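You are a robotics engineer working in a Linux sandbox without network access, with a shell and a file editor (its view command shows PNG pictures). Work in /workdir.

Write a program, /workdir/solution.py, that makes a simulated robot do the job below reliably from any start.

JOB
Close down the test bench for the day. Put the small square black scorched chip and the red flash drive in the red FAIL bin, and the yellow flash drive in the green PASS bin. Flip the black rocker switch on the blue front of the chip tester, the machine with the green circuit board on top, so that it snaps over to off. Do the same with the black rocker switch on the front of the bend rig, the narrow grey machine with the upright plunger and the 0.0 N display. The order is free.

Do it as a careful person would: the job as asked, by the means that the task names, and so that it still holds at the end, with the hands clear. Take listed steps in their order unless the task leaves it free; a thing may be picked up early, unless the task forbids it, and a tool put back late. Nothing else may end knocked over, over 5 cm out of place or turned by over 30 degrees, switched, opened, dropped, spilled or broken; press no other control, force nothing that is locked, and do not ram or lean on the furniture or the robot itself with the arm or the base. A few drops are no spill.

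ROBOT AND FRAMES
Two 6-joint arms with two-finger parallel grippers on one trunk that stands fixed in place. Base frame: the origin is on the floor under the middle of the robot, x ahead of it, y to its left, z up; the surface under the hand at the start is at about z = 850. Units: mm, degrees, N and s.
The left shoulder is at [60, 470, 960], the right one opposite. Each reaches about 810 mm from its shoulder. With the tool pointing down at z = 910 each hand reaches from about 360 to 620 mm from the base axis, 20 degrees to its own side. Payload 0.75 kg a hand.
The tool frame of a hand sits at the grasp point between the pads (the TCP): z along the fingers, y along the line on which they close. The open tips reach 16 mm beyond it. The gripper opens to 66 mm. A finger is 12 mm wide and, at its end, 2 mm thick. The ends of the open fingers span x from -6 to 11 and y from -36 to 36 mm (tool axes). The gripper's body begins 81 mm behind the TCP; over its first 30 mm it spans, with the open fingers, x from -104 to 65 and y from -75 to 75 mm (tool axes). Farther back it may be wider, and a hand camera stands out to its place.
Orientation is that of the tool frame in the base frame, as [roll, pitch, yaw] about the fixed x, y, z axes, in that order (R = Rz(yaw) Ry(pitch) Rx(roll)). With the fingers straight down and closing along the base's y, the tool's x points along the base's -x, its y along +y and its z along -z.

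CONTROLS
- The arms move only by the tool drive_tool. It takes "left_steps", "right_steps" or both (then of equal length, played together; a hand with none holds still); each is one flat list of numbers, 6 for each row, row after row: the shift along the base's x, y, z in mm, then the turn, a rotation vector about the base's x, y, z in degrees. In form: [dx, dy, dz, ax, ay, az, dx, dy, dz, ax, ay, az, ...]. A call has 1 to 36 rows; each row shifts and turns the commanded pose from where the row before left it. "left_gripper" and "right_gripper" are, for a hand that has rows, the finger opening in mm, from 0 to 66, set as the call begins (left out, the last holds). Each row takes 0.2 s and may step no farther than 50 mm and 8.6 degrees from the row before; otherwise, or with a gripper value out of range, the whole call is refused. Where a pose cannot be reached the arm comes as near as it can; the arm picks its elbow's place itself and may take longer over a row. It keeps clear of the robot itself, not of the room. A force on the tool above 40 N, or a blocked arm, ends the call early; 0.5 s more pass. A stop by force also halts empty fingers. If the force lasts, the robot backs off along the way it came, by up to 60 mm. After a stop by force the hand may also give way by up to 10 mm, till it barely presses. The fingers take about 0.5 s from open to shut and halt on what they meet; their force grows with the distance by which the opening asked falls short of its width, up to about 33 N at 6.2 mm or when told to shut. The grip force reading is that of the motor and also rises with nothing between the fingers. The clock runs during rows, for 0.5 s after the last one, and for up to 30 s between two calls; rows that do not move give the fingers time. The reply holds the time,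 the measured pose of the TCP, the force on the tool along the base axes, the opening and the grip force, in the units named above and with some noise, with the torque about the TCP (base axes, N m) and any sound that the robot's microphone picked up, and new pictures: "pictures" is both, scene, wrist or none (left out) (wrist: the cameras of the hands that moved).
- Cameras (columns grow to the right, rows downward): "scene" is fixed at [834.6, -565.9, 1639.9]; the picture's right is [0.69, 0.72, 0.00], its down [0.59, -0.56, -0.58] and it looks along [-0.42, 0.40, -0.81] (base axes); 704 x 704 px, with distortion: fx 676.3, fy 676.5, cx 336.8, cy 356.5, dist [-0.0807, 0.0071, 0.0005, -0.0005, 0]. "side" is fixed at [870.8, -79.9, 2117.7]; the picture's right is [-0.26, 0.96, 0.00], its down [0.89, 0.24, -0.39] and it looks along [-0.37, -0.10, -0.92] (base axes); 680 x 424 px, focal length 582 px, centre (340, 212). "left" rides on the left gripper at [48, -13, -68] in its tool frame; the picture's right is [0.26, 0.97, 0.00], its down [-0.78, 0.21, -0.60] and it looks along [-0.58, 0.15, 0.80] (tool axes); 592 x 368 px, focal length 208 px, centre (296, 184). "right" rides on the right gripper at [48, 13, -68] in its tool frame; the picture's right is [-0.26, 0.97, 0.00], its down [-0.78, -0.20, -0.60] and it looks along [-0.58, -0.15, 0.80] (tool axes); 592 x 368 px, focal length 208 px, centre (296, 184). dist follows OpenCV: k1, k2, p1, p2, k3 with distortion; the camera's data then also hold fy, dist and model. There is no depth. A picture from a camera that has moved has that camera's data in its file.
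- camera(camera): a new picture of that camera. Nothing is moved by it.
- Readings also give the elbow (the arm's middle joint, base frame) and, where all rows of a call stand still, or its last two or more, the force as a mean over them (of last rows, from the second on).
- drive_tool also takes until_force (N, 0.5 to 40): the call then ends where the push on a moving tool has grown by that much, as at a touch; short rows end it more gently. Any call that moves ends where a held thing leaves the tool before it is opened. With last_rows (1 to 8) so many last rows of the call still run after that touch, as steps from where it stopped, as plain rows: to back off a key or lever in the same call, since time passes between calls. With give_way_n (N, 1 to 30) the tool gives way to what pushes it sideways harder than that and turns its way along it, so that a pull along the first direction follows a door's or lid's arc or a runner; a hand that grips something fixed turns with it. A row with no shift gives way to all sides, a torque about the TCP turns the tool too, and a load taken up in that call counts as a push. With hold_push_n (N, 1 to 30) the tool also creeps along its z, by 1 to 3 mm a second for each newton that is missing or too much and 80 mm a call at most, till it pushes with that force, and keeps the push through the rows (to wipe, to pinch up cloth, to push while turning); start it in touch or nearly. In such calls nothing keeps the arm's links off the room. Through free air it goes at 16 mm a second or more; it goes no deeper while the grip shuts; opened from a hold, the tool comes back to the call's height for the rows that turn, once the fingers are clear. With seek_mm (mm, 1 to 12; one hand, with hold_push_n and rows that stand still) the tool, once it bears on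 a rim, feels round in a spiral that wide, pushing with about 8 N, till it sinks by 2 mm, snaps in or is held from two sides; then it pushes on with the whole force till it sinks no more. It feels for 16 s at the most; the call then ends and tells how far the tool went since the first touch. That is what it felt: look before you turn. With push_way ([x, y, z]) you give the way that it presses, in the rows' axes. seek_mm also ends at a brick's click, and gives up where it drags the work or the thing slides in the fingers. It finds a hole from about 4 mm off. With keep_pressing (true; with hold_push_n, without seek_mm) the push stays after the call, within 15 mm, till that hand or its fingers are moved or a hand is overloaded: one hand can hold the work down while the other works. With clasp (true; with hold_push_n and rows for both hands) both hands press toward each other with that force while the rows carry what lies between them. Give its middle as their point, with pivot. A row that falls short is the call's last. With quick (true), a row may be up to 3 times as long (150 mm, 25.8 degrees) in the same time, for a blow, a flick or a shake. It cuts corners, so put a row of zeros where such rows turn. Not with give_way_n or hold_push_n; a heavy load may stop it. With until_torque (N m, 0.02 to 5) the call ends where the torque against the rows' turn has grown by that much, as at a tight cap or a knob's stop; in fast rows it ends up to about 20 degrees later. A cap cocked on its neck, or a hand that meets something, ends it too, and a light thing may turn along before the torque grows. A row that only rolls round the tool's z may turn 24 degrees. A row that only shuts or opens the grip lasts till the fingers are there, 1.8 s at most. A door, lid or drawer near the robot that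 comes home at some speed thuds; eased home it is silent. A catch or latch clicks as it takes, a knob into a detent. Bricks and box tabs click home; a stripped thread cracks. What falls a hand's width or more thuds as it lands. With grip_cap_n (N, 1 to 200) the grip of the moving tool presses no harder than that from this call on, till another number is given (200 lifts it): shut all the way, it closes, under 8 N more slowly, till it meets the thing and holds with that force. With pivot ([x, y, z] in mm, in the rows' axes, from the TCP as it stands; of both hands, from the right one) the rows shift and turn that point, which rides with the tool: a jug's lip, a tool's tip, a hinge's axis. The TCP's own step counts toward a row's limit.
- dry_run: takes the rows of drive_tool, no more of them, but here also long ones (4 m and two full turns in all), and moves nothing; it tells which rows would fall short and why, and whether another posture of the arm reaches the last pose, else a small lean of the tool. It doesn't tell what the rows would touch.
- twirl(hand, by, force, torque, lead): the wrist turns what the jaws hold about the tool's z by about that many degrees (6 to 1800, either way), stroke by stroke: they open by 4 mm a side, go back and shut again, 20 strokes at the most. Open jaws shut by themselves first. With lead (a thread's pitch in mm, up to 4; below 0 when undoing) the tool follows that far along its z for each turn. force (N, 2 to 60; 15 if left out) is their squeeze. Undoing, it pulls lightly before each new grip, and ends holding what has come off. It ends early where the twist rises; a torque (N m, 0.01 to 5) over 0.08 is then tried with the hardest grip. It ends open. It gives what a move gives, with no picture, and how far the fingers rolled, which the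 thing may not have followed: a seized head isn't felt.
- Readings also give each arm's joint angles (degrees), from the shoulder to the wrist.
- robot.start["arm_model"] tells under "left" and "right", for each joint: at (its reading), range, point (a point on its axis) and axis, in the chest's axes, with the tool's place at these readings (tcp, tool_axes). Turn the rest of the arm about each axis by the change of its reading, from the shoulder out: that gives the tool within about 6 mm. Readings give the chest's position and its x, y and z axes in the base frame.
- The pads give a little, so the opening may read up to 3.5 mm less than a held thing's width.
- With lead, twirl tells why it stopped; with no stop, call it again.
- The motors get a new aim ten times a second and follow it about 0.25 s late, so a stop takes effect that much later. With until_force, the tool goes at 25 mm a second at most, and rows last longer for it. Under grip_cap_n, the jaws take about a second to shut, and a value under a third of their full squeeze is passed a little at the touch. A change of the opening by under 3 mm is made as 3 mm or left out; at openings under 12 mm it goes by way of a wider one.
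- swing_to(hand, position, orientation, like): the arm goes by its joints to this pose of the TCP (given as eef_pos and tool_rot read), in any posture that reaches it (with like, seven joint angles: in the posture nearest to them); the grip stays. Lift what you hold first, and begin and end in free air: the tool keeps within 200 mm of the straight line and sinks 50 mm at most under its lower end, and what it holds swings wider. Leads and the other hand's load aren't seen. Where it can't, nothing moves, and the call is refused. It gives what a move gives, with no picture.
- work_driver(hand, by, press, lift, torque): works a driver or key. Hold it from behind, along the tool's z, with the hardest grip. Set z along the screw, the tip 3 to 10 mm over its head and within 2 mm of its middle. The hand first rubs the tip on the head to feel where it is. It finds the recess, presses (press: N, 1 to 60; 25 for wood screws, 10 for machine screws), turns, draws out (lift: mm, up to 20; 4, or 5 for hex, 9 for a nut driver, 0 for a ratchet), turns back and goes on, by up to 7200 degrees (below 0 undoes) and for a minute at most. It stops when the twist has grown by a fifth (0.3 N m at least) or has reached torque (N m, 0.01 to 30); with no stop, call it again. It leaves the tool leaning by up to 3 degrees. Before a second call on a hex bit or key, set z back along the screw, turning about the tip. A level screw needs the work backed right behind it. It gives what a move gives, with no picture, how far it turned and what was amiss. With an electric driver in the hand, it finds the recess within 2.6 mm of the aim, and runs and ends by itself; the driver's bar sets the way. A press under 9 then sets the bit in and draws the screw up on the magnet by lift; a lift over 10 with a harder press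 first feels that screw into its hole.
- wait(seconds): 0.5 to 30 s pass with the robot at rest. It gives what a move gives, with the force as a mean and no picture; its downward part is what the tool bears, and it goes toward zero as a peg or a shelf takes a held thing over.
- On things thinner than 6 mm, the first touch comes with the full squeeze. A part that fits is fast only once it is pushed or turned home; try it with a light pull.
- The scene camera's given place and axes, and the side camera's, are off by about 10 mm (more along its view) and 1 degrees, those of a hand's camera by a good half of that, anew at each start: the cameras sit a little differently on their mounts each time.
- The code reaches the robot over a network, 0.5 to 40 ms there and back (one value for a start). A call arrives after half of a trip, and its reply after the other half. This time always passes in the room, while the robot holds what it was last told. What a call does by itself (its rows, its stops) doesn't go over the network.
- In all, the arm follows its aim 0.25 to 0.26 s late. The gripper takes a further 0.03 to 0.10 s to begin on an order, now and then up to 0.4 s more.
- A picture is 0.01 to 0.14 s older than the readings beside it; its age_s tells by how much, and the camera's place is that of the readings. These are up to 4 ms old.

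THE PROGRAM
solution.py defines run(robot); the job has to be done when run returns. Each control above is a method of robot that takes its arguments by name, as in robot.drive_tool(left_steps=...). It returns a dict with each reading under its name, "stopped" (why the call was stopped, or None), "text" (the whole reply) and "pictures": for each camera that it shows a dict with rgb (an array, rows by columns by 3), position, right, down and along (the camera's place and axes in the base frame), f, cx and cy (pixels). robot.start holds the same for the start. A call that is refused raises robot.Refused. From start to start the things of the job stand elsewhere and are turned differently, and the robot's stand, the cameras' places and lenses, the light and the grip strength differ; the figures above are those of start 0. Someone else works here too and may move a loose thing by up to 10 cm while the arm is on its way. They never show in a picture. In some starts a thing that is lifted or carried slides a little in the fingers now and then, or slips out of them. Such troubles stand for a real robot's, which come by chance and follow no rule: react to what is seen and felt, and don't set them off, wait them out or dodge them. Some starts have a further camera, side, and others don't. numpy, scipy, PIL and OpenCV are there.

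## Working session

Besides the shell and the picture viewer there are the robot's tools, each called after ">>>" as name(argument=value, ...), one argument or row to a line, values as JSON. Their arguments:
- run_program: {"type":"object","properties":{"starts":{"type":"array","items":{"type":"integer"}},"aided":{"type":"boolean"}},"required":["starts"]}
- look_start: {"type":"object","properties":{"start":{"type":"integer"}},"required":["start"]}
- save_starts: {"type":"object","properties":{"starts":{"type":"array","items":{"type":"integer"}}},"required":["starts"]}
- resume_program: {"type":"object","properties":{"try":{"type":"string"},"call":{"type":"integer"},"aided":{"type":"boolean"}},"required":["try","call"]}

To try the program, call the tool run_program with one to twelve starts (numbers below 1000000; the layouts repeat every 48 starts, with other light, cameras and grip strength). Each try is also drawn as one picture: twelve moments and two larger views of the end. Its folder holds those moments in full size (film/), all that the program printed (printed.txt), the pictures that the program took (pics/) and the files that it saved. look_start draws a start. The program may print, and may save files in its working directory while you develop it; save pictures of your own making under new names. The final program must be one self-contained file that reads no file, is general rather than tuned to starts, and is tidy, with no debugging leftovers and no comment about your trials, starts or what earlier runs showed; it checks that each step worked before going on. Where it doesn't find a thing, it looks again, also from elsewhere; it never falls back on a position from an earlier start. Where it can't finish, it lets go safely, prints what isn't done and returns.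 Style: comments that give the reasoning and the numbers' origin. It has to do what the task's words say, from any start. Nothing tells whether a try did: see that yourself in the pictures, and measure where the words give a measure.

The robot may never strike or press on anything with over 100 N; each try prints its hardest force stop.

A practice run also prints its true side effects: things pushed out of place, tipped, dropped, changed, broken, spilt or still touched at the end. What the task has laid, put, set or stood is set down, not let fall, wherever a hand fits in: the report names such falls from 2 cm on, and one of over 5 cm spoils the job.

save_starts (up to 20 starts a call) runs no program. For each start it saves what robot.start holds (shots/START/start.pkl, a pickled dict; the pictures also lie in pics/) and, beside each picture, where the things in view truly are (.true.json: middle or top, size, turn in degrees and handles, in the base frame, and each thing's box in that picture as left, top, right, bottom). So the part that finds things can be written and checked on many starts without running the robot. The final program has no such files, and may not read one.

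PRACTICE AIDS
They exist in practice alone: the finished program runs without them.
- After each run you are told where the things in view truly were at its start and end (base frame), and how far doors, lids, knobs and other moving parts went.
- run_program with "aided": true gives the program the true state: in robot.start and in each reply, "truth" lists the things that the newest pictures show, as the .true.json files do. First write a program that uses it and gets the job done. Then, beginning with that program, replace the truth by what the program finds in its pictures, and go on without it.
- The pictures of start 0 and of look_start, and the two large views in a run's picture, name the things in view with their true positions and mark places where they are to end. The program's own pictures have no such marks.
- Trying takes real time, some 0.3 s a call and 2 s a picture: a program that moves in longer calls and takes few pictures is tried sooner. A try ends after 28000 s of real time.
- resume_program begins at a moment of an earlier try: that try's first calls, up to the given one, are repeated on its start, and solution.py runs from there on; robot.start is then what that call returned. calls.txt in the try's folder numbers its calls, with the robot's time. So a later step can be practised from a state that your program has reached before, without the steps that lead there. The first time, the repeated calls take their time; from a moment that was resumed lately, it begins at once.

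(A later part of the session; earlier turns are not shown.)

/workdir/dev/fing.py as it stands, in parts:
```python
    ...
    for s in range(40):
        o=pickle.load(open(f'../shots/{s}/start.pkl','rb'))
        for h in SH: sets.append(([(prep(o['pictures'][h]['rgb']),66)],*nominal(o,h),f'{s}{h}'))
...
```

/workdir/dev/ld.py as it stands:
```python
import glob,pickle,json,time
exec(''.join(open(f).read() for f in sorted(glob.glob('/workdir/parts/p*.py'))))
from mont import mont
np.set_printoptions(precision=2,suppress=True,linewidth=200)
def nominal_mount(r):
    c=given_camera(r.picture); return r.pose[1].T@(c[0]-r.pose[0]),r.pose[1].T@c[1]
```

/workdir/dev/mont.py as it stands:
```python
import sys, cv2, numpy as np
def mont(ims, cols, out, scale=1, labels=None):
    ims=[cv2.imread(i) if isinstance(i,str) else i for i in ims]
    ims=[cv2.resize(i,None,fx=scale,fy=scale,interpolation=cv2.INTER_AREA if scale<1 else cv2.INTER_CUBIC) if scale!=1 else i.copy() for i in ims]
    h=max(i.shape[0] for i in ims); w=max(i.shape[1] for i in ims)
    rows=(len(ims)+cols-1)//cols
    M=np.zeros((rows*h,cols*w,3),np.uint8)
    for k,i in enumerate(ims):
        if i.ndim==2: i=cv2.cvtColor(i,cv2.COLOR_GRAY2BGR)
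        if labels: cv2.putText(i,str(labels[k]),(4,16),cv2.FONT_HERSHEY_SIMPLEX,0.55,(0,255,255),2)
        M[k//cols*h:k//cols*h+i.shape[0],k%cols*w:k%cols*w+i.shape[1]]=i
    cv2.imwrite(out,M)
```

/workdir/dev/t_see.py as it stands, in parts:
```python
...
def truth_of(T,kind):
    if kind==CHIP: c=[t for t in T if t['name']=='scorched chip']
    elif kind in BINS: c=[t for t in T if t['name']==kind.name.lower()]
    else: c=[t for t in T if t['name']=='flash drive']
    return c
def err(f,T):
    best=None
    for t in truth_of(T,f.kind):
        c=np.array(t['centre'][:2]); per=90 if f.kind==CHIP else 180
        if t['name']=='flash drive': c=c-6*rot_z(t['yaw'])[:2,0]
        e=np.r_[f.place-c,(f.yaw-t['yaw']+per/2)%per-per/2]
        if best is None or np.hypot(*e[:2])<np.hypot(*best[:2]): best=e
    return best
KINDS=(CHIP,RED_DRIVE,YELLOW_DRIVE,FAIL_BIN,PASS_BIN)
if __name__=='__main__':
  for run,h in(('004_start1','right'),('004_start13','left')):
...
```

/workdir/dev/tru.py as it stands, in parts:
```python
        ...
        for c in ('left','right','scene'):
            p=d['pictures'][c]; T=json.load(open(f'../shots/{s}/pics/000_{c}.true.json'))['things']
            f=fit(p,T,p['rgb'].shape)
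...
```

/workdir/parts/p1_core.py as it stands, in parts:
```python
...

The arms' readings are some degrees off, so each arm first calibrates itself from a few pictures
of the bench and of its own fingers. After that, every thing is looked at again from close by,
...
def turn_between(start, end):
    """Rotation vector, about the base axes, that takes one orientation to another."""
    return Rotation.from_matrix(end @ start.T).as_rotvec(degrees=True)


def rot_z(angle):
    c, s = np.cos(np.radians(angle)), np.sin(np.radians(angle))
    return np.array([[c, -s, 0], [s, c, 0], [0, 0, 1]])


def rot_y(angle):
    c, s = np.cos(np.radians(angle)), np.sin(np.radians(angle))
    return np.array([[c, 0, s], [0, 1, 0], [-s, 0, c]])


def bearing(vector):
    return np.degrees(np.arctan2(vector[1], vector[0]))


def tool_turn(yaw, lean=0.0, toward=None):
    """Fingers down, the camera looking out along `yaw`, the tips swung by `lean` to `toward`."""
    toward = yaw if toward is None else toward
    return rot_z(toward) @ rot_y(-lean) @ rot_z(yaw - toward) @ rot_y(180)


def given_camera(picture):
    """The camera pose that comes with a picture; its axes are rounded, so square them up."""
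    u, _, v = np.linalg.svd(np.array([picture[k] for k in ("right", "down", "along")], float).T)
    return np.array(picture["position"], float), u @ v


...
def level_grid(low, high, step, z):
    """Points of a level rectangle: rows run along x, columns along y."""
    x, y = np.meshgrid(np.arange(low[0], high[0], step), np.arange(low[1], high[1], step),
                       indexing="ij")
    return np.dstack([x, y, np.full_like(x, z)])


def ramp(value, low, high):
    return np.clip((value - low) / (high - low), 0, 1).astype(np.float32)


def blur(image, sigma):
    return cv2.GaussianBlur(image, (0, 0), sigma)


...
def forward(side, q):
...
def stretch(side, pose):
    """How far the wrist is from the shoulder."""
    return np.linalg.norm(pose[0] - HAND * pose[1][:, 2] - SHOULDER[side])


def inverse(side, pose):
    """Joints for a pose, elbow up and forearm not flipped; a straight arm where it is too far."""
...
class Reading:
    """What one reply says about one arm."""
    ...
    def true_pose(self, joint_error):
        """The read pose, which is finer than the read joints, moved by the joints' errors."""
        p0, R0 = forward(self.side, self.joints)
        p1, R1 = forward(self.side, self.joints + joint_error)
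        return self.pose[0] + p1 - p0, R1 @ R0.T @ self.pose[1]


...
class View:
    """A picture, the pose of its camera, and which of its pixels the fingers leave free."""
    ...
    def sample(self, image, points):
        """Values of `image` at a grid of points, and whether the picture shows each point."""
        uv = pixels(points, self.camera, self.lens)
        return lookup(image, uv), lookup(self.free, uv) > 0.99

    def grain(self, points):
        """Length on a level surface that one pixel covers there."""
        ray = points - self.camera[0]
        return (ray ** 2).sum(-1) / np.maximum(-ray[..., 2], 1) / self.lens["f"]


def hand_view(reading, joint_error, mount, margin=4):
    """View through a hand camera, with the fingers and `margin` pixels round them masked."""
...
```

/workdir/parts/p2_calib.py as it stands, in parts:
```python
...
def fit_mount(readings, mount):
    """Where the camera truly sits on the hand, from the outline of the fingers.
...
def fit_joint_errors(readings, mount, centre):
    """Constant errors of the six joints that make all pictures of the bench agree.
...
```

View /workdir/v/a.png

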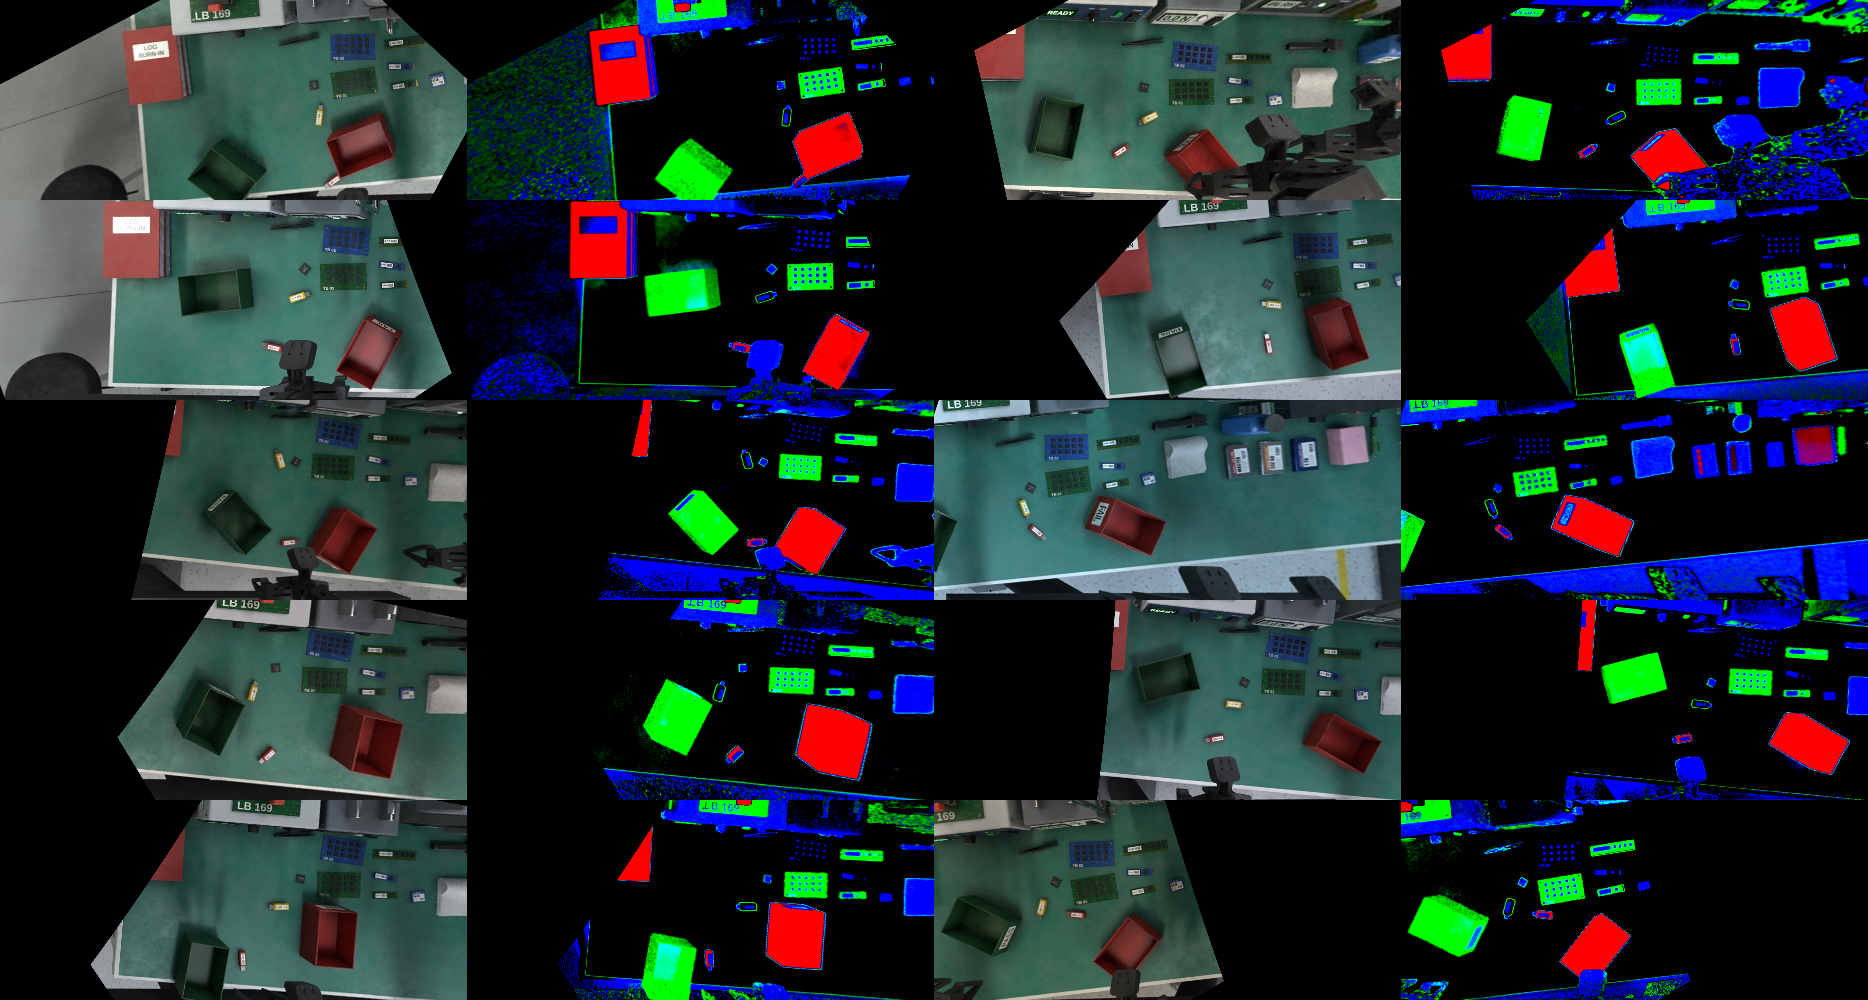

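```bash
cd /workdir/dev; cat > mkviews.py <<'E'
from t_see import *
out=[]
for run in('004_start1','004_start3','004_start13'):
    L=pickle.load(open(f'../runs/{run}/log.pkl','rb')); T={}
    for _,_,o in L:
        for t in o.get('truth',[]): T.setdefault((t['name'],round(t['centre'][0]/20),round(t['centre'][1]/20)),t)
    T=list(T.values())
    for h in('left','right'):
        Rs=[Reading.of(h,o) for tag,k,o in L if tag=='m' and h+'_steps' in k]
        if not Rs: continue
        c=np.array(truth_of(T,CHIP)[0]['centre'][:2])+[0,-80]
        m=fit_mount(Rs[:8],nominal_mount(Rs[0])); e,n=fit_joint_errors(Rs[:8],m,c); print(run,h,e,n)
        out.append(dict(run=run,h=h,T=T,m=m,e=e,o=[o for tag,k,o in L if tag=='m' and h+'_steps' in k]))
pickle.dump(out,open('wv.pkl','wb'))
E
python3 mkviews.py
cat > t_crop.py <<'E'
from t_see import *
ims=[]
for d in pickle.load(open('wv.pkl','rb')):
    V=[hand_view(Reading.of(d['h'],o),d['e'],d['m']) for o in d['o']]
    for t in d['T']:
        if t['name'] in('flash drive','scorched chip'):
            c=np.array(t['centre'],float); c[2]=t['foot_top_z'][1]
            g=level_grid([-35,-50],[35,50],.33,0)@rot_z(t['yaw']+90).T+c
            S=[(v.grain(c),v) for v in V if v.sample(v.free,g)[1].mean()>.9]
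            for gr,v in sorted(S,key=lambda x:x[0])[:2]: ims.append(v.sample(v.rgb,g)[0][...,::-1].astype(np.uint8))
mont(ims,6,'../v/a.png')
E
python3 t_crop.py
```

```text
004_start1 right [ 0.04 -0.23  0.76 -2.5   1.    1.19] 460
004_start3 left [-0.43  0.44 -0.73 -3.29 -0.29 -1.5 ] 160
004_start3 right [-0.02 -0.26  0.93 -2.03 -0.5  -0.01] 244
004_start13 left [ 0.07  0.41 -0.39 -2.69  0.08  2.19] 299
```

View /workdir/v/a.png

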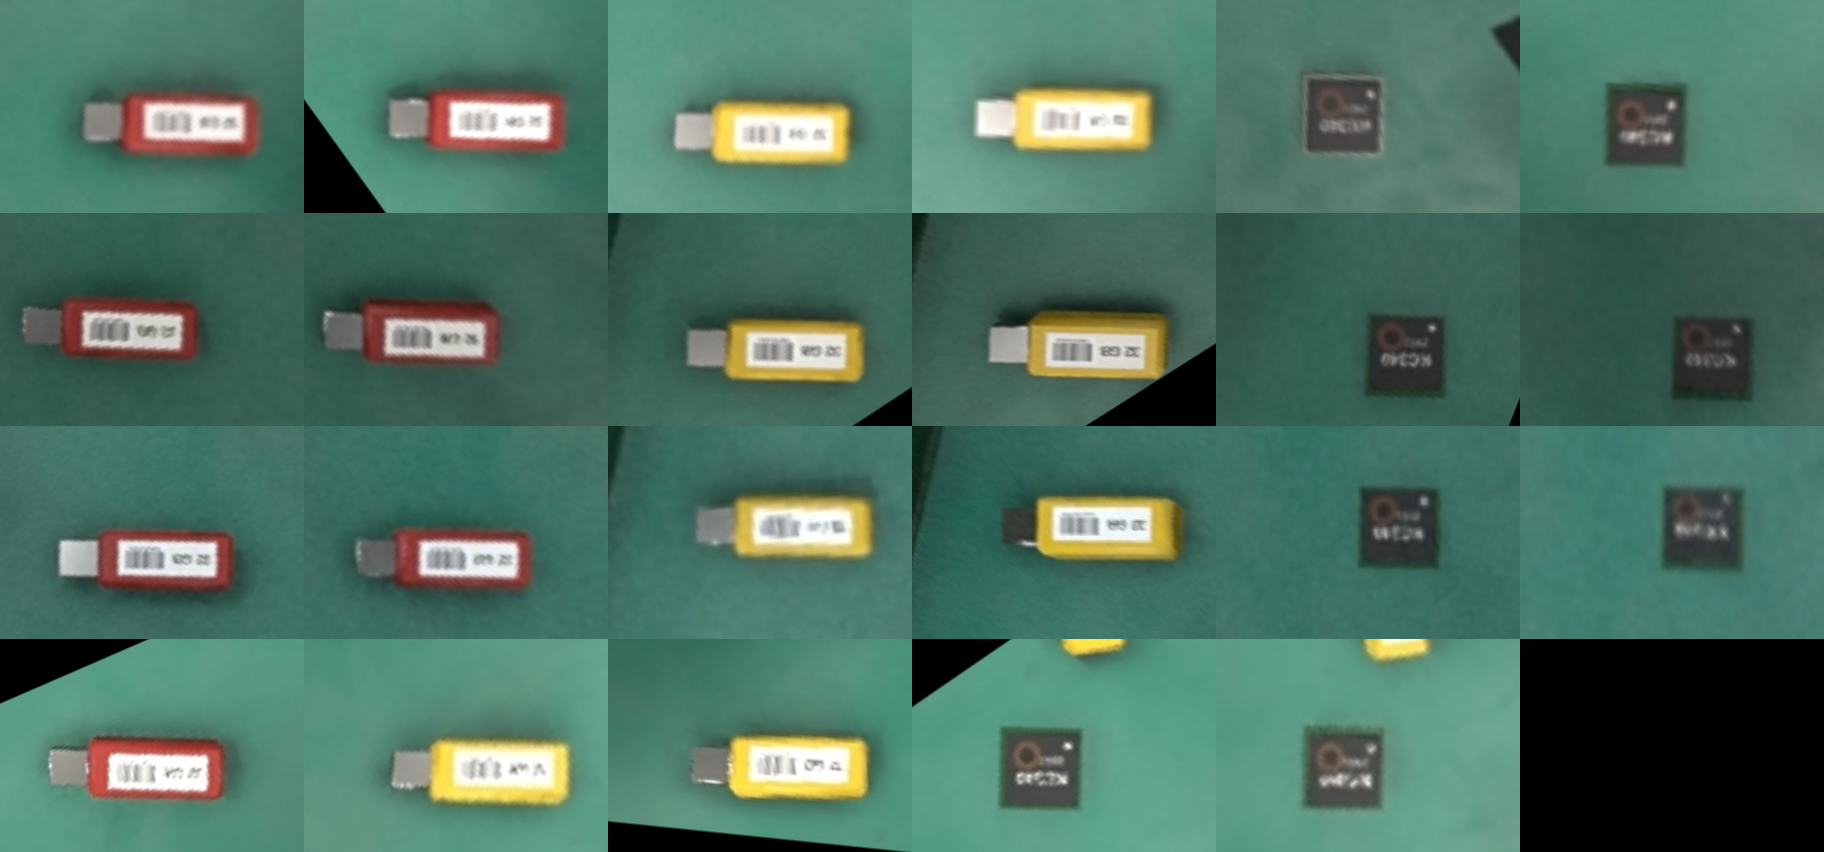

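```bash
cd /workdir; cat > parts/p3_see.py <<'E'


# ---------------------------------------------------------------- finding loose things

@dataclass(frozen=True)
class Kind:
    """A box-shaped thing. From above it shows a patch of one colour class within a band of
    another. All sizes are measured in unwarped pictures."""
    name: str
    size: tuple  # length, width, height
    patch: tuple  # length, width
    band: float
    inside: str
    outside: str


CHIP = Kind("scorched chip", (27, 27, 3), (25, 25), 9, "black", "ground")
RED_DRIVE = Kind("red flash drive", (46, 19, 9), (33, 12), 4, "pale", "red")  # label on the body
YELLOW_DRIVE = Kind("yellow flash drive", (46, 19, 9), (33, 12), 4, "pale", "yellow")
FAIL_BIN = Kind("FAIL bin", (160, 110, 50), (160, 110), 14, "red", None)
PASS_BIN = Kind("PASS bin", (160, 110, 50), (160, 110), 14, "leaf", None)
BINS = (FAIL_BIN, PASS_BIN)
MAT_COLOUR = np.array([60.0, 115.0, 98.0], np.float32)  # the bench mat under white light
WORK_AREA = (np.array([170.0, -850.0]), np.array([820.0, 850.0]))  # all that the arms can reach


@dataclass
class Found:
    kind: Kind
    place: np.ndarray  # middle of its footprint, x and y
    yaw: float  # direction of its length
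    score: float  # 1 for a whole, sharp outline
    floor: float = BENCH


def colour_classes(view):
    """Maps from 0 to 1 of how well each pixel fits each colour class.

    The mat fills much of every picture, so it serves as the white balance.
    """
    if view.classes is None:
        rgb = blur(view.rgb, 0.6)
        colours, shown = view.sample(rgb, level_grid(*WORK_AREA, 8.0, BENCH))
        r, g, b = colours[shown].T
        teal = colours[shown][(g > 1.25 * r) & (b > 0.7 * g) & (b < 1.12 * g) & (g > 30)]
        mat = np.median(teal, axis=0) if len(teal) > 50 else MAT_COLOUR
        # Glare greys the mat, which is no colour cast: take over only part of the red ratio.
        gain = MAT_COLOUR / mat
        gain[0] = np.sqrt(gain[0] * gain[1] * gain[1] / gain[2])
        r, g, b = (rgb * gain).transpose(2, 0, 1)
        bright = np.maximum(np.maximum(r, g), b) + 8  # 8 levels keep noise down in the dark
        vivid = (bright - 8 - np.minimum(np.minimum(r, g), b)) / bright
        green = (g - r) / bright
        blueness = (b - r) / np.maximum(g - r, 4)  # 0.7 on the mat, whatever the glare
        small = (cv2.resize(vivid, None, fx=0.25, fy=0.25) * 255).astype(np.uint8)
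        around = cv2.resize(cv2.medianBlur(small, 41), vivid.shape[::-1]) / 255
        classes = {
            "red": ramp((r - g) / bright, 0.12, 0.32) * ramp((g - b) / bright, 0.25, 0.12),
            "yellow": ramp((g - b) / bright, 0.15, 0.38) * ramp(r / (g + 1), 0.75, 0.95),
            "leaf": ramp(green, 0.04, 0.12) * ramp(blueness, 0.58, 0.33),
            "mat": ramp(green, 0.08, 0.2) * ramp(np.abs(blueness - 0.7), 0.35, 0.2),
            "pale": ramp(vivid, 0.38, 0.2),
            "black": ramp(vivid / (around + 0.02), 0.8, 0.45) * ramp(g / MAT_COLOUR[1], 1.5, 1.1),
        }
        classes["ground"] = np.maximum(classes["mat"], classes["red"]) * (1 - classes["black"])
        view.classes = classes
    return view.classes


def box_kernel(length, width, yaw, step, size):
    """Soft-edged mask of a turned rectangle, on a square grid of `size` cells."""
    x, y = np.meshgrid(*[(np.arange(size) - size // 2) * step] * 2, indexing="ij")
    c, s = np.cos(np.radians(yaw)), np.sin(np.radians(yaw))
    outside = np.maximum(np.abs(c * x + s * y) - length / 2, np.abs(c * y - s * x) - width / 2)
    return ramp(outside, step / 2, -step / 2)


def evidence(view, kind, low, high, step, floor):
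    """Level map that is 1 where it looks like the thing's patch, -1 like its band, 0 unseen."""
    classes = colour_classes(view)
    outside = classes[kind.outside] if kind.outside else 1 - classes[kind.inside]
    layers = []
    # Unwarped at the level of its foot, a bin smears away from the camera, and at the level of
    # its rim toward it; what both have in common is its exact footprint.
    for z in [floor + kind.size[2]] + [floor] * (kind in BINS):
        grid = level_grid(low, high, step, z)
        layer, shown = view.sample(classes[kind.inside] - outside, grid)
        layers.append(layer * (shown & (view.grain(grid) < kind.patch[1] / 3.5)))
    return np.min(layers, axis=0)


def search_box(view, kind, low, high, floor, step, yaws):
    """Best place and yaw of a thing. Patch and band must both fit, so their scores multiply."""
    length, width = kind.patch
    rim = int((np.hypot(length, width) / 2 + 1.5 * kind.band) / step)
    seen = evidence(view, kind, low - rim * step, high + (rim + 1) * step, step, floor)
    best = None
    for yaw in yaws:
        patch, whole = (box_kernel(length + 2 * d, width + 2 * d, yaw, step, 2 * rim + 1)
                        for d in (0, kind.band))
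        inside, outside = (cv2.matchTemplate(seen, zone / np.abs(zone.sum()), cv2.TM_CCORR)
                           for zone in (patch, patch - whole))
        score = np.sqrt(np.maximum(inside, 0) * np.maximum(outside, 0))
        cell = np.unravel_index(score.argmax(), score.shape)
        if best is None or score[cell] > best.score:
            best = Found(kind, low + step * np.array(cell), yaw, float(score[cell]), floor)
    return best


def find_thing(view, kind, near=None, radius=0.0, floor=BENCH):
    """The best fit for a thing in one view, within `radius` of `near` or anywhere in reach."""
    low, high = WORK_AREA if near is None else (near - radius, near + radius)
    step = kind.band / 3
    period = 90 if kind is CHIP else 180
    coarse = search_box(view, kind, low, high, floor, step, np.arange(0, period, 10.0))
    return search_box(view, kind, coarse.place - 1.5 * step, coarse.place + 1.5 * step, floor,
                      step / 6, coarse.yaw + np.arange(-9, 9.1, 1.0))
E
cd dev; sed -i "s/(f.yaw-t\['yaw'\]+per\/2)/(f.yaw-t['yaw']-90*(f.kind in BINS)+per\/2)/" t_see.py
cat > t_fix.py <<'E'
from t_see import *
from multiprocessing import Pool
cv2.setNumThreads(1)
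def one(s):
    o=pickle.load(open(f'../shots/{s}/start.pkl','rb')); out=[]
    for c in('scene','side'):
        T=json.load(open(f'../shots/{s}/pics/000_{c}.true.json'))['things']; v=View(o['pictures'][c])
        for k in KINDS:
            f=find_thing(v,k); out.append((s,c,k.name,err(f,T),f.score,f.place))
    return out
def report(R,tol):
    for k in KINDS:
        r=[x for x in R if x[2]==k.name]; ok=[x for x in r if x[3] is not None and np.hypot(*x[3][:2])<tol]
        bad=sorted([x for x in r if not any(x is y for y in ok)],key=lambda x:-x[4])
        print(k.name,len(ok),'/',len(r),'score pct',np.percentile([x[4] for x in ok],[0,10,25,50,90]),'err p90',np.percentile(np.abs([x[3] for x in ok]),90,axis=0))
        print('   bad:',' '.join(f'{x[0]}{x[1][:2]}:{x[4]:.2f}@{x[5].astype(int).tolist()}' for x in bad[:8]))
if __name__=='__main__':
    report(sum(Pool(2).map(one,range(40)),[]),60)
E
time python3 t_fix.py
cat > t_wr.py <<'E'
from t_fix import *
D=pickle.load(open('wv.pkl','rb'))
def onew(i):
    d=D[i]; out=[]
    for n,o in enumerate(d['o']):
        v=hand_view(Reading.of(d['h'],o),d['e'],d['m'])
        for k in KINDS:
            f=find_thing(v,k); out.append((i,f'{n:02d}',k.name,err(f,d['T']),f.score,f.place))
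    return out
if __name__=='__main__':
    R=sum(Pool(2).map(onew,range(4)),[]); report(R,25)
    for i in range(4):
        for k in KINDS:
            e=[x[3] for x in R if x[0]==i and x[2]==k.name and x[4]>.6 and x[3] is not None]
            if e: print(i,k.name,len(e),np.mean(e,0),np.std(e,0))
E
time python3 t_wr.py
```

```text
scorched chip 79 / 80 score pct [0.6  0.72 0.76 0.8  0.88] err p90 [16.7 20.1  3. ]
   bad: 29si:0.77@[321, 600]
red flash drive 37 / 80 score pct [0.36 0.42 0.46 0.56 0.71] err p90 [15.01 19.08  2.4 ]
   bad: 8sc:0.65@[412, -473] 19sc:0.64@[561, 143] 15sc:0.63@[560, 122] 38si:0.55@[339, -196] 31si:0.52@[245, -160] 33sc:0.49@[459, -498] 26sc:0.49@[462, 68] 0sc:0.49@[548, 140]
yellow flash drive 79 / 80 score pct [0.16 0.55 0.63 0.7  0.8 ] err p90 [15.73 19.03  2.  ]
   bad: 21sc:0.45@[308, 586]
FAIL bin 70 / 80 score pct [0.35 0.78 0.86 0.93 0.96] err p90 [17.68 21.13  1.  ]
   bad: 39sc:0.78@[402, 157] 31si:0.74@[639, 510] 27si:0.73@[607, 108] 38si:0.73@[583, 448] 3si:0.71@[586, 457] 21sc:0.70@[660, 185] 6si:0.66@[609, 284] 4si:0.63@[623, 507]
PASS bin 77 / 80 score pct [0.19 0.68 0.79 0.87 0.93] err p90 [17.58 18.8   1.  ]
   bad: 26si:0.14@[811, 581] 29si:0.07@[831, 721] 17si:0.07@[824, 74]
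scorched chip 59 / 80 score pct [0.6  0.74 0.79 0.84 0.89] err p90 [ 9.  16.5  2.2]
   bad: 008:0.70@[682, -746] 004:0.70@[683, -747] 009:0.66@[683, -747] 017:0.63@[684, -754] 317:0.60@[733, -100] 013:0.57@[682, -755] 001:0.53@[680, -756] 311:0.52@[715, 335]
red flash drive 51 / 80 score pct [0.07 0.46 0.57 0.68 0.81] err p90 [ 7.86 12.16  3.  ]
   bad: 013:0.41@[481, -516] 210:0.34@[383, -284] 208:0.32@[372, -189] 006:0.30@[491, -521] 303:0.29@[424, 72] 001:0.29@[488, -506] 308:0.28@[455, 62] 301:0.28@[424, 76]
yellow flash drive 40 / 80 score pct [0.1  0.35 0.47 0.83 0.89] err p90 [ 7.85 11.81  2.  ]
   bad: 004:0.26@[633, -586] 208:0.24@[576, -215] 304:0.23@[652, 69] 310:0.23@[525, 390] 015:0.20@[644, -665] 216:0.20@[574, -206] 019:0.19@[657, -553] 006:0.19@[630, -650]
FAIL bin 29 / 80 score pct [0.04 0.14 0.21 0.42 0.73] err p90 [11.62 10.44  2.  ]
   bad: 118:0.30@[311, -273] 012:0.21@[418, -541] 018:0.21@[421, -540] 007:0.20@[418, -537] 210:0.16@[325, -266] 009:0.15@[418, -538] 207:0.11@[329, -266] 201:0.10@[532, 512]
PASS bin 19 / 80 score pct [0.01 0.07 0.14 0.23 0.52] err p90 [10.98  8.33  3.  ]
   bad: 201:0.46@[307, 221] 112:0.22@[224, 235] 002:0.19@[502, -76] 211:0.16@[310, 245] 314:0.16@[516, 208] 302:0.15@[379, 629] 105:0.10@[241, 235] 015:0.07@[507, -446]
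0 scorched chip 15 [  10.5  -124.7     4.33] [ 24.69 190.6   21.34]
0 red flash drive 9 [-3.13 -9.29 -1.56] [1.05 1.46 0.68]
0 yellow flash drive 6 [-2.53 -5.61 -0.83] [0.7  1.84 0.37]
0 FAIL bin 4 [-5.22 -6.92 -0.25] [0.55 1.28 0.43]
1 scorched chip 16 [ -8.56 -15.78  -1.94] [1.18 1.02 1.2 ]
1 red flash drive 10 [ -7.24 -11.6   -2.1 ] [0.61 0.78 0.54]
1 yellow flash drive 10 [-7.9  -7.72 -1.3 ] [0.77 0.72 0.46]
1 PASS bin 1 [-6.   -4.44 -2.  ] [0. 0. 0.]
2 scorched chip 18 [ 3.17 -9.14 -1.61] [0.78 1.35 0.95]
2 red flash drive 10 [ 4.96 -6.2  -1.3 ] [0.64 1.28 0.46]
2 yellow flash drive 5 [ 4.57 -4.47 -1.  ] [0.45 1.53 0.  ]
2 FAIL bin 3 [ 0.96 -5.15 -1.67] [0.97 0.97 0.47]
3 scorched chip 14 [ -0.64 -10.61  -1.14] [0.85 1.38 0.91]
3 red flash drive 5 [-0.4  -7.01 -1.4 ] [0.61 1.57 0.49]
3 yellow flash drive 5 [  2.66 -10.83  -1.  ] [0.69 1.21 0.  ]
real	0m53.759s
user	1m40.741s
sys	0m4.048s

real	0m55.246s
user	1m43.863s
sys	0m3.195s
```

```bash
cd /workdir; python3 - <<'E'
s=open('parts/p3_see.py').read()
a=s.index('@dataclass(frozen=True)'); b=s.index('BINS = ')
s=s[:a]+'''@dataclass(frozen=True)
class Kind:
    """A box-shaped thing, and the nested rectangles that it shows from above.

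    A zone is (length, width, colour class, least share of that class), from the inside out;
    a minus before the class means anything else. Sizes are measured in unwarped pictures.
    """
    name: str
    size: tuple  # length, width, height
    zones: tuple
    step: float  # cell size that still resolves the zones


def drive_kind(colour):
    """A pale label on a coloured body; the size leaves out the 12 mm plug."""
    zones = (33, 12, "pale", 0.3), (45, 19, colour, 0.25), (61, 35, "-" + colour, 0.45)
    return Kind(colour + " flash drive", (46, 19, 9), zones, 1.5)


def bin_kind(name, colour):
    zones = (160, 110, colour, 0.45), (188, 138, "-" + colour, 0.6)
    return Kind(name, (160, 110, 50), zones, 5.0)


CHIP = Kind("scorched chip", (27, 27, 3), ((25, 25, "black", 0.4), (47, 47, "ground", 0.65)), 2.5)
RED_DRIVE, YELLOW_DRIVE = drive_kind("red"), drive_kind("yellow")
FAIL_BIN, PASS_BIN = bin_kind("FAIL bin", "red"), bin_kind("PASS bin", "leaf")
'''+s[b:]
a=s.index('def evidence'); 
s=s[:a]+'''def evidence(view, kind, colour, low, high, step, floor):
    """Level map of one colour class at the height of the thing's top; a half where unseen."""
    layers = []
    # Unwarped at the level of its foot, a bin smears away from the camera, and at the level of
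    # its rim toward it; what both have in common is its exact footprint.
    for z in [floor + kind.size[2]] + [floor] * (kind in BINS):
        grid = level_grid(low, high, step, z)
        layer, shown = view.sample(colour_classes(view)[colour.lstrip("-")], grid)
        layers.append(np.where(shown & (view.grain(grid) < 2.3 * kind.step), layer, 0.5))
    layer = np.min(layers, axis=0).astype(np.float32)
    return 1 - layer if colour.startswith("-") else layer


def search_box(view, kind, low, high, floor, step, yaws):
    """Best place and yaw of a thing. All zones must fit, so their scores multiply."""
    rim = int(np.hypot(*kind.zones[-1][:2]) / 2 / step) + 1
    maps = [evidence(view, kind, zone[2], low - rim * step, high + (rim + 1) * step, step, floor)
            for zone in kind.zones]
    best = None
    for yaw in yaws:
        score, inner = 1, 0
        for (length, width, _, least), layer in zip(kind.zones, maps):
            box = box_kernel(length, width, yaw, step, 2 * rim + 1)
            share = cv2.matchTemplate(layer, (box - inner) / np.sum(box - inner), cv2.TM_CCORR)
            score, inner = score * ramp(share, least, 1), box
        cell = np.unravel_index(score.argmax(), score.shape)
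        fit = float(score[cell]) ** (1 / len(maps))
        if best is None or fit > best.score:
            best = Found(kind, low + step * np.array(cell), yaw, fit, floor)
    return best


def find_thing(view, kind, near=None, radius=0.0, floor=BENCH):
    """The best fit for a thing in one view, within `radius` of `near` or anywhere in reach."""
    low, high = WORK_AREA if near is None else (near - radius, near + radius)
    period = 90 if kind is CHIP else 180
    coarse = search_box(view, kind, low, high, floor, kind.step, np.arange(0, period, 10.0))
    return search_box(view, kind, coarse.place - 1.5 * kind.step, coarse.place + 1.5 * kind.step,
                      floor, kind.step / 5, coarse.yaw + np.arange(-9, 9.1, 1.0))
'''
s=s.replace('''np.maximum(classes["mat"], classes["red"]) * (1 - classes["black"])''','''np.max([classes[c] for c in ("mat", "red", "leaf")], axis=0)
        classes["ground"] *= 1 - classes["black"]''')
open('parts/p3_see.py','w').write(s)
E
cd dev; python3 t_fix.py; python3 t_wr.py
```

```text
scorched chip 80 / 80 score pct [0.67 0.76 0.78 0.82 0.87] err p90 [16.35 19.8   3.  ]
   bad: 
red flash drive 73 / 80 score pct [0.41 0.62 0.68 0.73 0.83] err p90 [16.67 18.59  1.  ]
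   bad: 21sc:0.56@[356, -220] 31si:0.48@[302, -124] 4si:0.46@[528, -560] 25sc:0.46@[606, 713] 13si:0.46@[597, -303] 25si:0.39@[511, 719] 33si:0.37@[247, -474]
yellow flash drive 80 / 80 score pct [0.47 0.65 0.71 0.75 0.82] err p90 [15.86 19.84  2.  ]
   bad: 
FAIL bin 73 / 80 score pct [0.45 0.75 0.85 0.93 0.96] err p90 [17.5 21.5  1. ]
   bad: 39sc:0.81@[402, 157] 31si:0.75@[639, 512] 38si:0.73@[583, 452] 3si:0.72@[585, 457] 21sc:0.71@[661, 206] 6si:0.65@[608, 289] 30si:0.48@[667, 287]
PASS bin 77 / 80 score pct [0.35 0.67 0.8  0.88 0.93] err p90 [17.9 18.7  1. ]
   bad: 26si:0.26@[567, 237] 17si:0.16@[340, 67] 29si:0.11@[804, 706]
scorched chip 60 / 80 score pct [0.41 0.69 0.77 0.84 0.87] err p90 [ 9.25 16.3   4.  ]
   bad: 008:0.63@[682, -745] 004:0.62@[683, -746] 009:0.60@[683, -746] 013:0.56@[682, -754] 001:0.54@[680, -755] 017:0.52@[683, -753] 311:0.50@[726, -101] 301:0.49@[729, -104]
red flash drive 57 / 80 score pct [0.37 0.52 0.74 0.81 0.89] err p90 [ 8.18 12.61  2.4 ]
   bad: 109:0.40@[431, 23] 206:0.38@[172, -303] 013:0.38@[646, -524] 200:0.38@[397, 9] 300:0.38@[579, 387] 210:0.38@[612, -26] 315:0.38@[648, 218] 318:0.38@[786, 316]
yellow flash drive 43 / 80 score pct [0.37 0.42 0.57 0.77 0.89] err p90 [ 8.14 11.72  3.  ]
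   bad: 004:0.45@[650, -581] 304:0.43@[679, 86] 208:0.40@[592, -215] 019:0.39@[660, -560] 209:0.38@[532, -30] 013:0.38@[646, -524] 000:0.38@[491, -180] 102:0.38@[315, -134]
FAIL bin 19 / 80 score pct [0.22 0.31 0.38 0.51 0.73] err p90 [14.1 13.1 13.4]
   bad: 118:0.27@[316, -272] 307:0.27@[638, 753] 219:0.26@[343, -262] 305:0.26@[402, -14] 208:0.22@[626, 528] 012:0.22@[419, -541] 018:0.20@[422, -538] 007:0.20@[688, 162]
PASS bin 11 / 80 score pct [0.2  0.23 0.25 0.35 0.56] err p90 [8.5 7.5 3. ]
   bad: 201:0.42@[307, 220] 112:0.24@[222, 235] 314:0.22@[518, 207] 205:0.19@[449, -103] 119:0.18@[389, 153] 302:0.18@[382, 626] 313:0.18@[618, 207] 211:0.18@[311, 244]
0 scorched chip 13 [  4.25 -75.6   -7.23] [ 20.   154.43  14.52]
0 red flash drive 13 [-3.4  -8.56 -1.38] [1.13 1.55 0.49]
0 yellow flash drive 6 [-2.44 -5.64 -1.  ] [0.77 1.84 0.  ]
0 FAIL bin 4 [-5.25 -7.    0.  ] [0.43 0.87 0.  ]
1 scorched chip 15 [ -8.68 -15.75  -2.  ] [1.09 0.98 1.32]
1 red flash drive 16 [ -7.88 -12.02  -2.  ] [0.77 0.94 0.61]
1 yellow flash drive 10 [-7.78 -7.97 -0.9 ] [0.72 0.48 0.3 ]
1 PASS bin 1 [-5.5 -5.5 -3. ] [0. 0. 0.]
2 scorched chip 18 [ 3.33 -9.03 -1.67] [0.79 1.24 1.49]
2 red flash drive 15 [ 4.26 -6.57 -1.27] [0.67 1.15 0.44]
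2 yellow flash drive 5 [ 4.64 -4.67 -0.6 ] [0.44 1.53 0.49]
2 FAIL bin 3 [ 1.17 -4.83 -2.  ] [1.25 1.25 0.82]
3 scorched chip 13 [ -0.52 -10.75  -1.15] [0.95 1.33 1.35]
3 red flash drive 5 [-0.66 -7.14 -1.2 ] [0.57 1.44 0.4 ]
3 yellow flash drive 10 [  1.83 -11.12  -1.1 ] [0.93 1.52 0.94]
```

```bash
cd /workdir/dev; python3 - <<'E'
from ld import *
o=pickle.load(open('/workdir/shots/0/start.pkl','rb'))
am=o['arm_model']['right']
print({k:(v if not isinstance(v,list) or not isinstance(v[0],dict) else [(j['at'],j['range']) for j in v]) for k,v in am.items()} if isinstance(am,dict) else am)
L=pickle.load(open('../runs/003_start0/log.pkl','rb'))
for i,(tag,k,r) in enumerate(L):
    if i>=15: print(i,tag,r['right_eef_pos'],r['right_joint angles'],r['right_wrist_force'])
print(L[20][2]['text'])
E
cat ../dev/tru.py | head -40
```

```text
{'at': [5.62, -5.48, 0.0, 92.49, 0.05, 93.76, 5.53], 'range': [[-175.0, 175.0], [-104.0, 70.0], [0.0, 0.0], [2.0, 178.0], [-175.0, 175.0], [-105.0, 126.0], [-175.0, 175.0]], 'point': [[60.0, -470.0, -48.0], [60.0, -470.0, 0.0], [60.0, -470.0, 0.0], [90.5, -467.0, 304.3], [289.2, -447.4, 314.8], [388.6, -437.6, 320.0], [387.2, -437.7, 215.3]], 'axis': [[0.0, 0.0, 1.0], [-0.098, 0.9952, 0.0], [0.0, 0.0, 0.0], [-0.098, 0.9952, 0.0], [0.9938, 0.0978, 0.0523], [-0.098, 0.9952, 0.0008], [-0.0134, -0.0005, -0.9999]], 'slides': [False, False, False, False, False, False, False], 'tcp': [386.0, -437.8, 120.3], 'tool_axes': [[-0.9999, -0.0008, 0.0126], [-0.0008, 1.0, -0.0005], [-0.0126, -0.0005, -0.9999]]}
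15 m [561.0, -231.8, 948.1] [25.5, 45.7, 0.0, 40.4, -0.1, 94.1, 17.4] [-29.6, -14.0, -7.7]
16 m [560.4, -231.5, 902.7] [25.5, 46.1, 0.0, 48.2, -0.2, 86.3, 17.4] [17.1, 6.1, 5.4]
17 m [560.2, -230.7, 886.7] [25.6, 46.2, 0.0, 51.0, -0.2, 83.0, 17.4] [12.7, 5.9, 4.7]
18 m [558.9, -231.7, 940.7] [25.6, 45.8, 0.0, 41.6, -0.2, 93.5, 17.4] [-21.7, -11.0, -8.9]
19 m [597.1, -383.9, 941.4] [10.3, 21.7, 0.0, 87.6, -4.7, 42.5, 8.5] [16.6, 4.7, -0.6]
20 m [648.1, -389.2, 931.6] [9.0, 25.5, 0.0, 90.8, -11.1, 18.8, 13.9] [3.0, 1.2, 6.2]
21 m [686.1, -389.8, 910.8] [8.2, 34.0, 0.0, 80.2, -8.2, 21.4, 10.5] [-20.7, -1.5, 0.7]
22 m [601.4, -301.4, 940.3] [19.5, 22.2, 0.0, 91.1, -12.9, 29.1, 18.7] [18.8, 5.6, -2.9]
23 m [635.6, -194.4, 923.8] [27.1, 36.2, 0.0, 71.0, -8.5, 33.9, 12.8] [-21.2, -11.2, -2.1]
24 m [676.5, -173.8, 907.5] [26.9, 48.0, 0.0, 52.6, -6.6, 40.4, 10.1] [-27.0, -12.5, -0.6]
25 m [503.4, -250.7, 1034.0] [26.8, 21.4, 0.0, 66.0, -1.3, 84.0, 7.0] [16.3, 8.1, 1.9]
clock: 36.2
left_eef_pos: [288.5, -29.7, 1014.1]
left_tool_rot: [179.8, 0.0, 179.9]
left_wrist_force: [-1.7, 7.2, -1.0]
left_mean force: [-2.62, 6.27, -0.56]
left_wrist_torque: [-0.4, -0.09, 0.02]
left_grip_width: 66.0
left_finger_force: 0.0
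left_joint angles: [65.4, 52.9, 0.0, 13.5, 0.0, 113.8, 65.3]
left_elbow: [174.0, 219.9, 1093.1]
right_eef_pos: [648.1, -389.2, 931.6]
right_tool_rot: [-179.9, 45.3, -175.8]
right_wrist_force: [3.0, 1.2, 6.2]
right_mean force: [4.09, 1.16, 6.05]
right_wrist_torque: [-0.04, 0.42, -0.09]
right_grip_width: 66.0
right_finger_force: 0.1
right_joint angles: [9.0, 25.5, 0.0, 90.8, -11.1, 18.8, 13.9]
right_elbow: [241.1, -441.1, 1205.2]
right joints allow a turn about the tool's z of: [160.0, -190.0]
chest position: [-0.1, 0.0, 960.0]
chest axes: [[1.0, 0.0, 0.0], [0.0, 1.0, 0.0], [0.0, 0.0, 1.0]]
import json,pickle,numpy as np,cv2
from scipy.optimize import least_squares
from scipy.spatial.transform import Rotation as Ro
def camR(p):
    R=np.array([p['right'],p['down'],p['along']],float).T
    u,_,v=np.linalg.svd(R); return u@v
def proj(P,R,t,p):
    q=(np.asarray(P,float)-t)@R
    x=q[...,0]/q[...,2]; y=q[...,1]/q[...,2]
    if p.get('dist') is not None:
        k1,k2,p1,p2,k3=p['dist']; r=x*x+y*y; g=1+k1*r+k2*r*r+k3*r**3
        x,y=x*g+2*p1*x*y+p2*(r+2*x*x), y*g+p1*(r+2*y*y)+2*p2*x*y
    return np.stack([p['f']*x+p['cx'],p.get('fy',p['f'])*y+p['cy']],-1)
def corners(t):
    c=np.array(t['centre']); s=np.array(t['size'])/2; a=np.radians(t['yaw'])
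    Rz=Ro.from_euler('z',a).as_matrix()
    return np.array([c+Rz@(s*[i,j,k]) for i in(-1,1) for j in(-1,1) for k in(-1,1)])
def fit(p,things,shape):
    R0=camR(p); t0=np.array(p['position'],float); H,W=shape[:2]
    T=[t for t in things if 'box' in t and 'size' in t and t.get('tilt',0)==0]
    def res(x):
        R=Ro.from_rotvec(np.radians(x[3:])).as_matrix()@R0; t=t0+x[:3]; o=[]
        for th in T:
            uv=proj(corners(th),R,t,p); b=np.r_[uv.min(0),uv.max(0)]; B=np.array(th['box'],float)
            ok=np.array([B[0]>0,B[1]>0,B[2]<W-1,B[3]<H-1])
            o+=list((b-B)[ok])
        return np.array(o)
    n=len(res(np.zeros(6)))
    if n<12: return None
    r=least_squares(res,np.zeros(6),loss='soft_l1')
    return Ro.from_rotvec(np.radians(r.x[3:])).as_matrix()@R0,t0+r.x[:3],r.x,r.fun
if __name__=='__main__':
    np.set_printoptions(precision=1,suppress=True,linewidth=200)
    for s in range(16):
        d=pickle.load(open(f'../shots/{s}/start.pkl','rb'))
        for c in ('left','right','scene'):
            p=d['pictures'][c]; T=json.load(open(f'../shots/{s}/pics/000_{c}.true.json'))['things']
            f=fit(p,T,p['rgb'].shape)
            if f: print(s,c,f[2],len(f[3]),'rms %.2f'%np.sqrt(np.mean(f[3]**2)), d.get(c+'_joint angles'))
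```

```bash
cd /workdir; cat > parts/p4_arm.py <<'E'


# ---------------------------------------------------------------- moving an arm

class Arm:
    """One arm, steered by its true pose: the reading, corrected by the calibration.

    The soft joints rest up to 2 cm off their command, so every move is given as a step from
    where the hand is, and is followed by corrections where the place matters.
    """

    def __init__(self, robot, side):
        self.robot, self.side = robot, side
        self.reply, self.reading = robot.start, Reading.of(side, robot.start)
        (p, R), camera = self.reading.pose, given_camera(self.reading.picture)
        self.mount = R.T @ (camera[0] - p), R.T @ camera[1]
        self.joint_error = np.zeros(6)
        self.calibrated = False

    @property
    def pose(self):
        return self.reading.true_pose(self.joint_error)

    def drive(self, rows, grip=None, **options):
        """Play rows; tells why they were stopped, or None."""
        if grip is not None:
            options[self.side + "_gripper"] = float(grip)
        for first in range(0, len(rows), 36):
            options[self.side + "_steps"] = np.ravel(rows[first:first + 36]).astype(float).tolist()
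            self.reply = self.robot.drive_tool(**options)
            self.reading = Reading.of(self.side, self.reply)
            if self.reply["stopped"]:
                break
        return self.reply["stopped"]

    def follow(self, path, pace=35.0, **options):
        """Go through a list of poses on straight lines, `pace` mm a row."""
        rows = []
        for a, b in zip([self.pose] + path, path):
            step = np.r_[b[0] - a[0], turn_between(a[1], b[1])]
            n = int(max(np.linalg.norm(step[:3]) / pace, np.linalg.norm(step[3:]) / 8)) + 1
            rows += [step / n] * n
        return self.drive(rows + [np.zeros(6)], **options)

    def sweep(self, goal):
        """A straight line to `goal` on which the hand turns as the joints would turn it, so the
        wrist never takes the short way through its end stop."""
        start, end = self.reading.joints + self.joint_error, inverse(self.side, goal)
        here = self.pose[0]
        n = int(np.abs(end - start).max() / 30) + 1
        return [(here + s * (goal[0] - here), forward(self.side, start + s * (end - start))[1])
                for s in np.arange(1, n) / n] + [goal]

    def settle(self, goal, within=1.5, tries=6):
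        """Correct the pose till it is `within` so many mm, and about as many degrees, of goal."""
        for _ in range(tries):
            if self.miss(goal) < within:
                break
            self.follow([goal])
        return self.miss(goal) < within

    def miss(self, goal):
        p, R = self.pose
        return max(np.linalg.norm(goal[0] - p), np.linalg.norm(turn_between(R, goal[1])))

    def look(self):
        """A picture from the hand at rest. It is older than its reading, so wait a row first."""
        self.drive([np.zeros(6)], pictures="wrist")
        return hand_view(self.reading, self.joint_error, self.mount)
E
cat > dev/x0.py <<'E'


# ---- dev helpers
import pickle
np.set_printoptions(precision=1,suppress=True,linewidth=200)
LOG=[]
class Spy:
    def __init__(s,r): s.r=r; s.start=r.start; s.Refused=r.Refused; s.tag=''; LOG.append(('start',{},r.start))
    def __getattr__(s,n):
        def f(**k):
            o=getattr(s.r,n)(**k); LOG.append((s.tag,k,o)); return o
        return f
def show(a,goal=None,tag=''):
    p,R=a.pose; o=a.reply; h=a.side
    e='' if goal is None else f'err {p-goal[0]} {turn_between(goal[1],R)}'
    print(len(LOG)-1,tag,p,e,'F',np.array(o[h+'_wrist_force']),'q',a.reading.joints,'w',o[h+'_grip_width'],o[h+'_finger_force'],o['stopped'] or '', o.get('sound',''))
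def truth(robot):
    T={}
    for t in robot.start['truth']: T.setdefault(t['name'],[]).append(t)
    return T
PARK={h:(SHOULDER[h]+[290,0,100],tool_turn(0)) for h in SHOULDER}
SURVEY=[(0,10,0,1090),(50,5,60,1030),(-50,10,-60,1030),(20,30,0,1000),(-25,25,-50,1070),(30,20,70,1100)]
def survey(a,centre):
    Rs=[]
    az=bearing(centre-SHOULDER[a.side][:2])
    for yaw,lean,toward,z in SURVEY:
        R=tool_turn(az*0.5+yaw,lean,az*0.5+toward)
        ray=R@rot_y(-20)[:,2]; cam=R@a.mount[0]
        p=np.r_[centre,BENCH]-ray*(z+cam[2]-BENCH)/-ray[2]-cam
        while stretch(a.side,(p,R))>570 or p[0]>560: p=p-5*rot_z(az)[:,0]
        st=a.follow(a.sweep((p,R)),grip=OPEN)
        if st: show(a,(p,R),'STOP')
        a.look(); Rs.append(a.reading)
    m=fit_mount(Rs,a.mount); a.mount=m or a.mount
    a.joint_error,n=fit_joint_errors(Rs,a.mount,centre); a.calibrated=True
    print('cal',a.side,m is not None,a.mount[0],a.joint_error,n)
def run(robot):
    robot=Spy(robot); arms={h:Arm(robot,h) for h in SHOULDER}
    try: exp(robot,arms)
    finally: pickle.dump((LOG,{h:(a.joint_error,a.mount) for h,a in arms.items()}),open('log.pkl','wb'))
E
cat > dev/x1.py <<'E'
def exp(robot,arms):
    T=truth(robot); chip=np.array(T['scorched chip'][0]['centre'][:2])
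    for a in arms.values(): a.follow(a.sweep(PARK[a.side]))
    a=min(arms.values(),key=lambda a:np.linalg.norm(chip-SHOULDER[a.side][:2]))
    survey(a,chip+[20,-90])
    az=bearing(chip-SHOULDER[a.side][:2])
    R=tool_turn(az,10); g=(np.r_[chip,930]-25*rot_z(az)[:,0],R)
    a.follow(a.sweep(g)); show(a,g,'hover')
    f=find_thing(a.look(),CHIP,chip,40); print(f.place,f.yaw,f.score)
    yaw=(f.yaw-az+45)%90-45+az
    R=tool_turn(yaw,0); g=(np.r_[f.place,BENCH+16+25],R)
    a.follow([g],grip=46); show(a,g,'pre')
    for i in range(6): a.follow([g]); show(a,g,'corr')
    f=find_thing(a.look(),CHIP,chip,40); print(f.place,f.yaw,f.score)
    g=(np.r_[f.place,BENCH+16+8],R)
    for i in range(4): a.follow([g]); show(a,g,'corr')
    robot.tag='down'
    for i in range(9): a.drive([[0,0,-2,0,0,0],[0]*6,[0]*6]); show(a,g,'down'); print('    mean',a.reply.get(a.side+'_mean force'),a.reply[a.side+'_wrist_torque'])
    a.look()
    a.drive([[0]*6]*4,grip=0); show(a,g,'shut'); a.look()
    a.drive([[0,0,10,0,0,0]]*6+[[0]*6]); show(a,g,'lift'); a.look()
    print([t for t in a.reply['truth'] if 'scorched' in t['name']])
    # panels
    robot.tag='panel'
    a.drive([[0,0,-10,0,0,0]]*5+[[0]*6],until_force=8); show(a,g,'set');a.drive([[0]*6]*4,grip=46);a.drive([[0,0,20,0,0,0]]*4+[[0]*6])
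    for n in('chip tester power switch','bend rig power switch'):
        c=np.array(T[n][0]['centre']); az=bearing(c-SHOULDER[a.side])
        if np.linalg.norm((c-SHOULDER[a.side])[:2])>800: continue
        for back,up,lean in((170,70,45),(90,45,55),(45,20,60)):
            R=tool_turn(az,lean); g=(c-back*rot_z(az)[:,0]+[0,0,up],R)
            a.follow(a.sweep(g),grip=66); a.settle(g,3); a.look(); show(a,g,n[:4])
        a.follow([(c-170*rot_z(az)[:,0]+[0,0,70],R)])
E
mk(){ cat parts/p*.py dev/x0.py dev/$1.py > solution.py; }; mk x1; cat > mk.sh <<'E'
cd /workdir; cat parts/p*.py dev/x0.py dev/$1.py > solution.py; python3 -m py_compile solution.py
E
```

```text
(no output)
```

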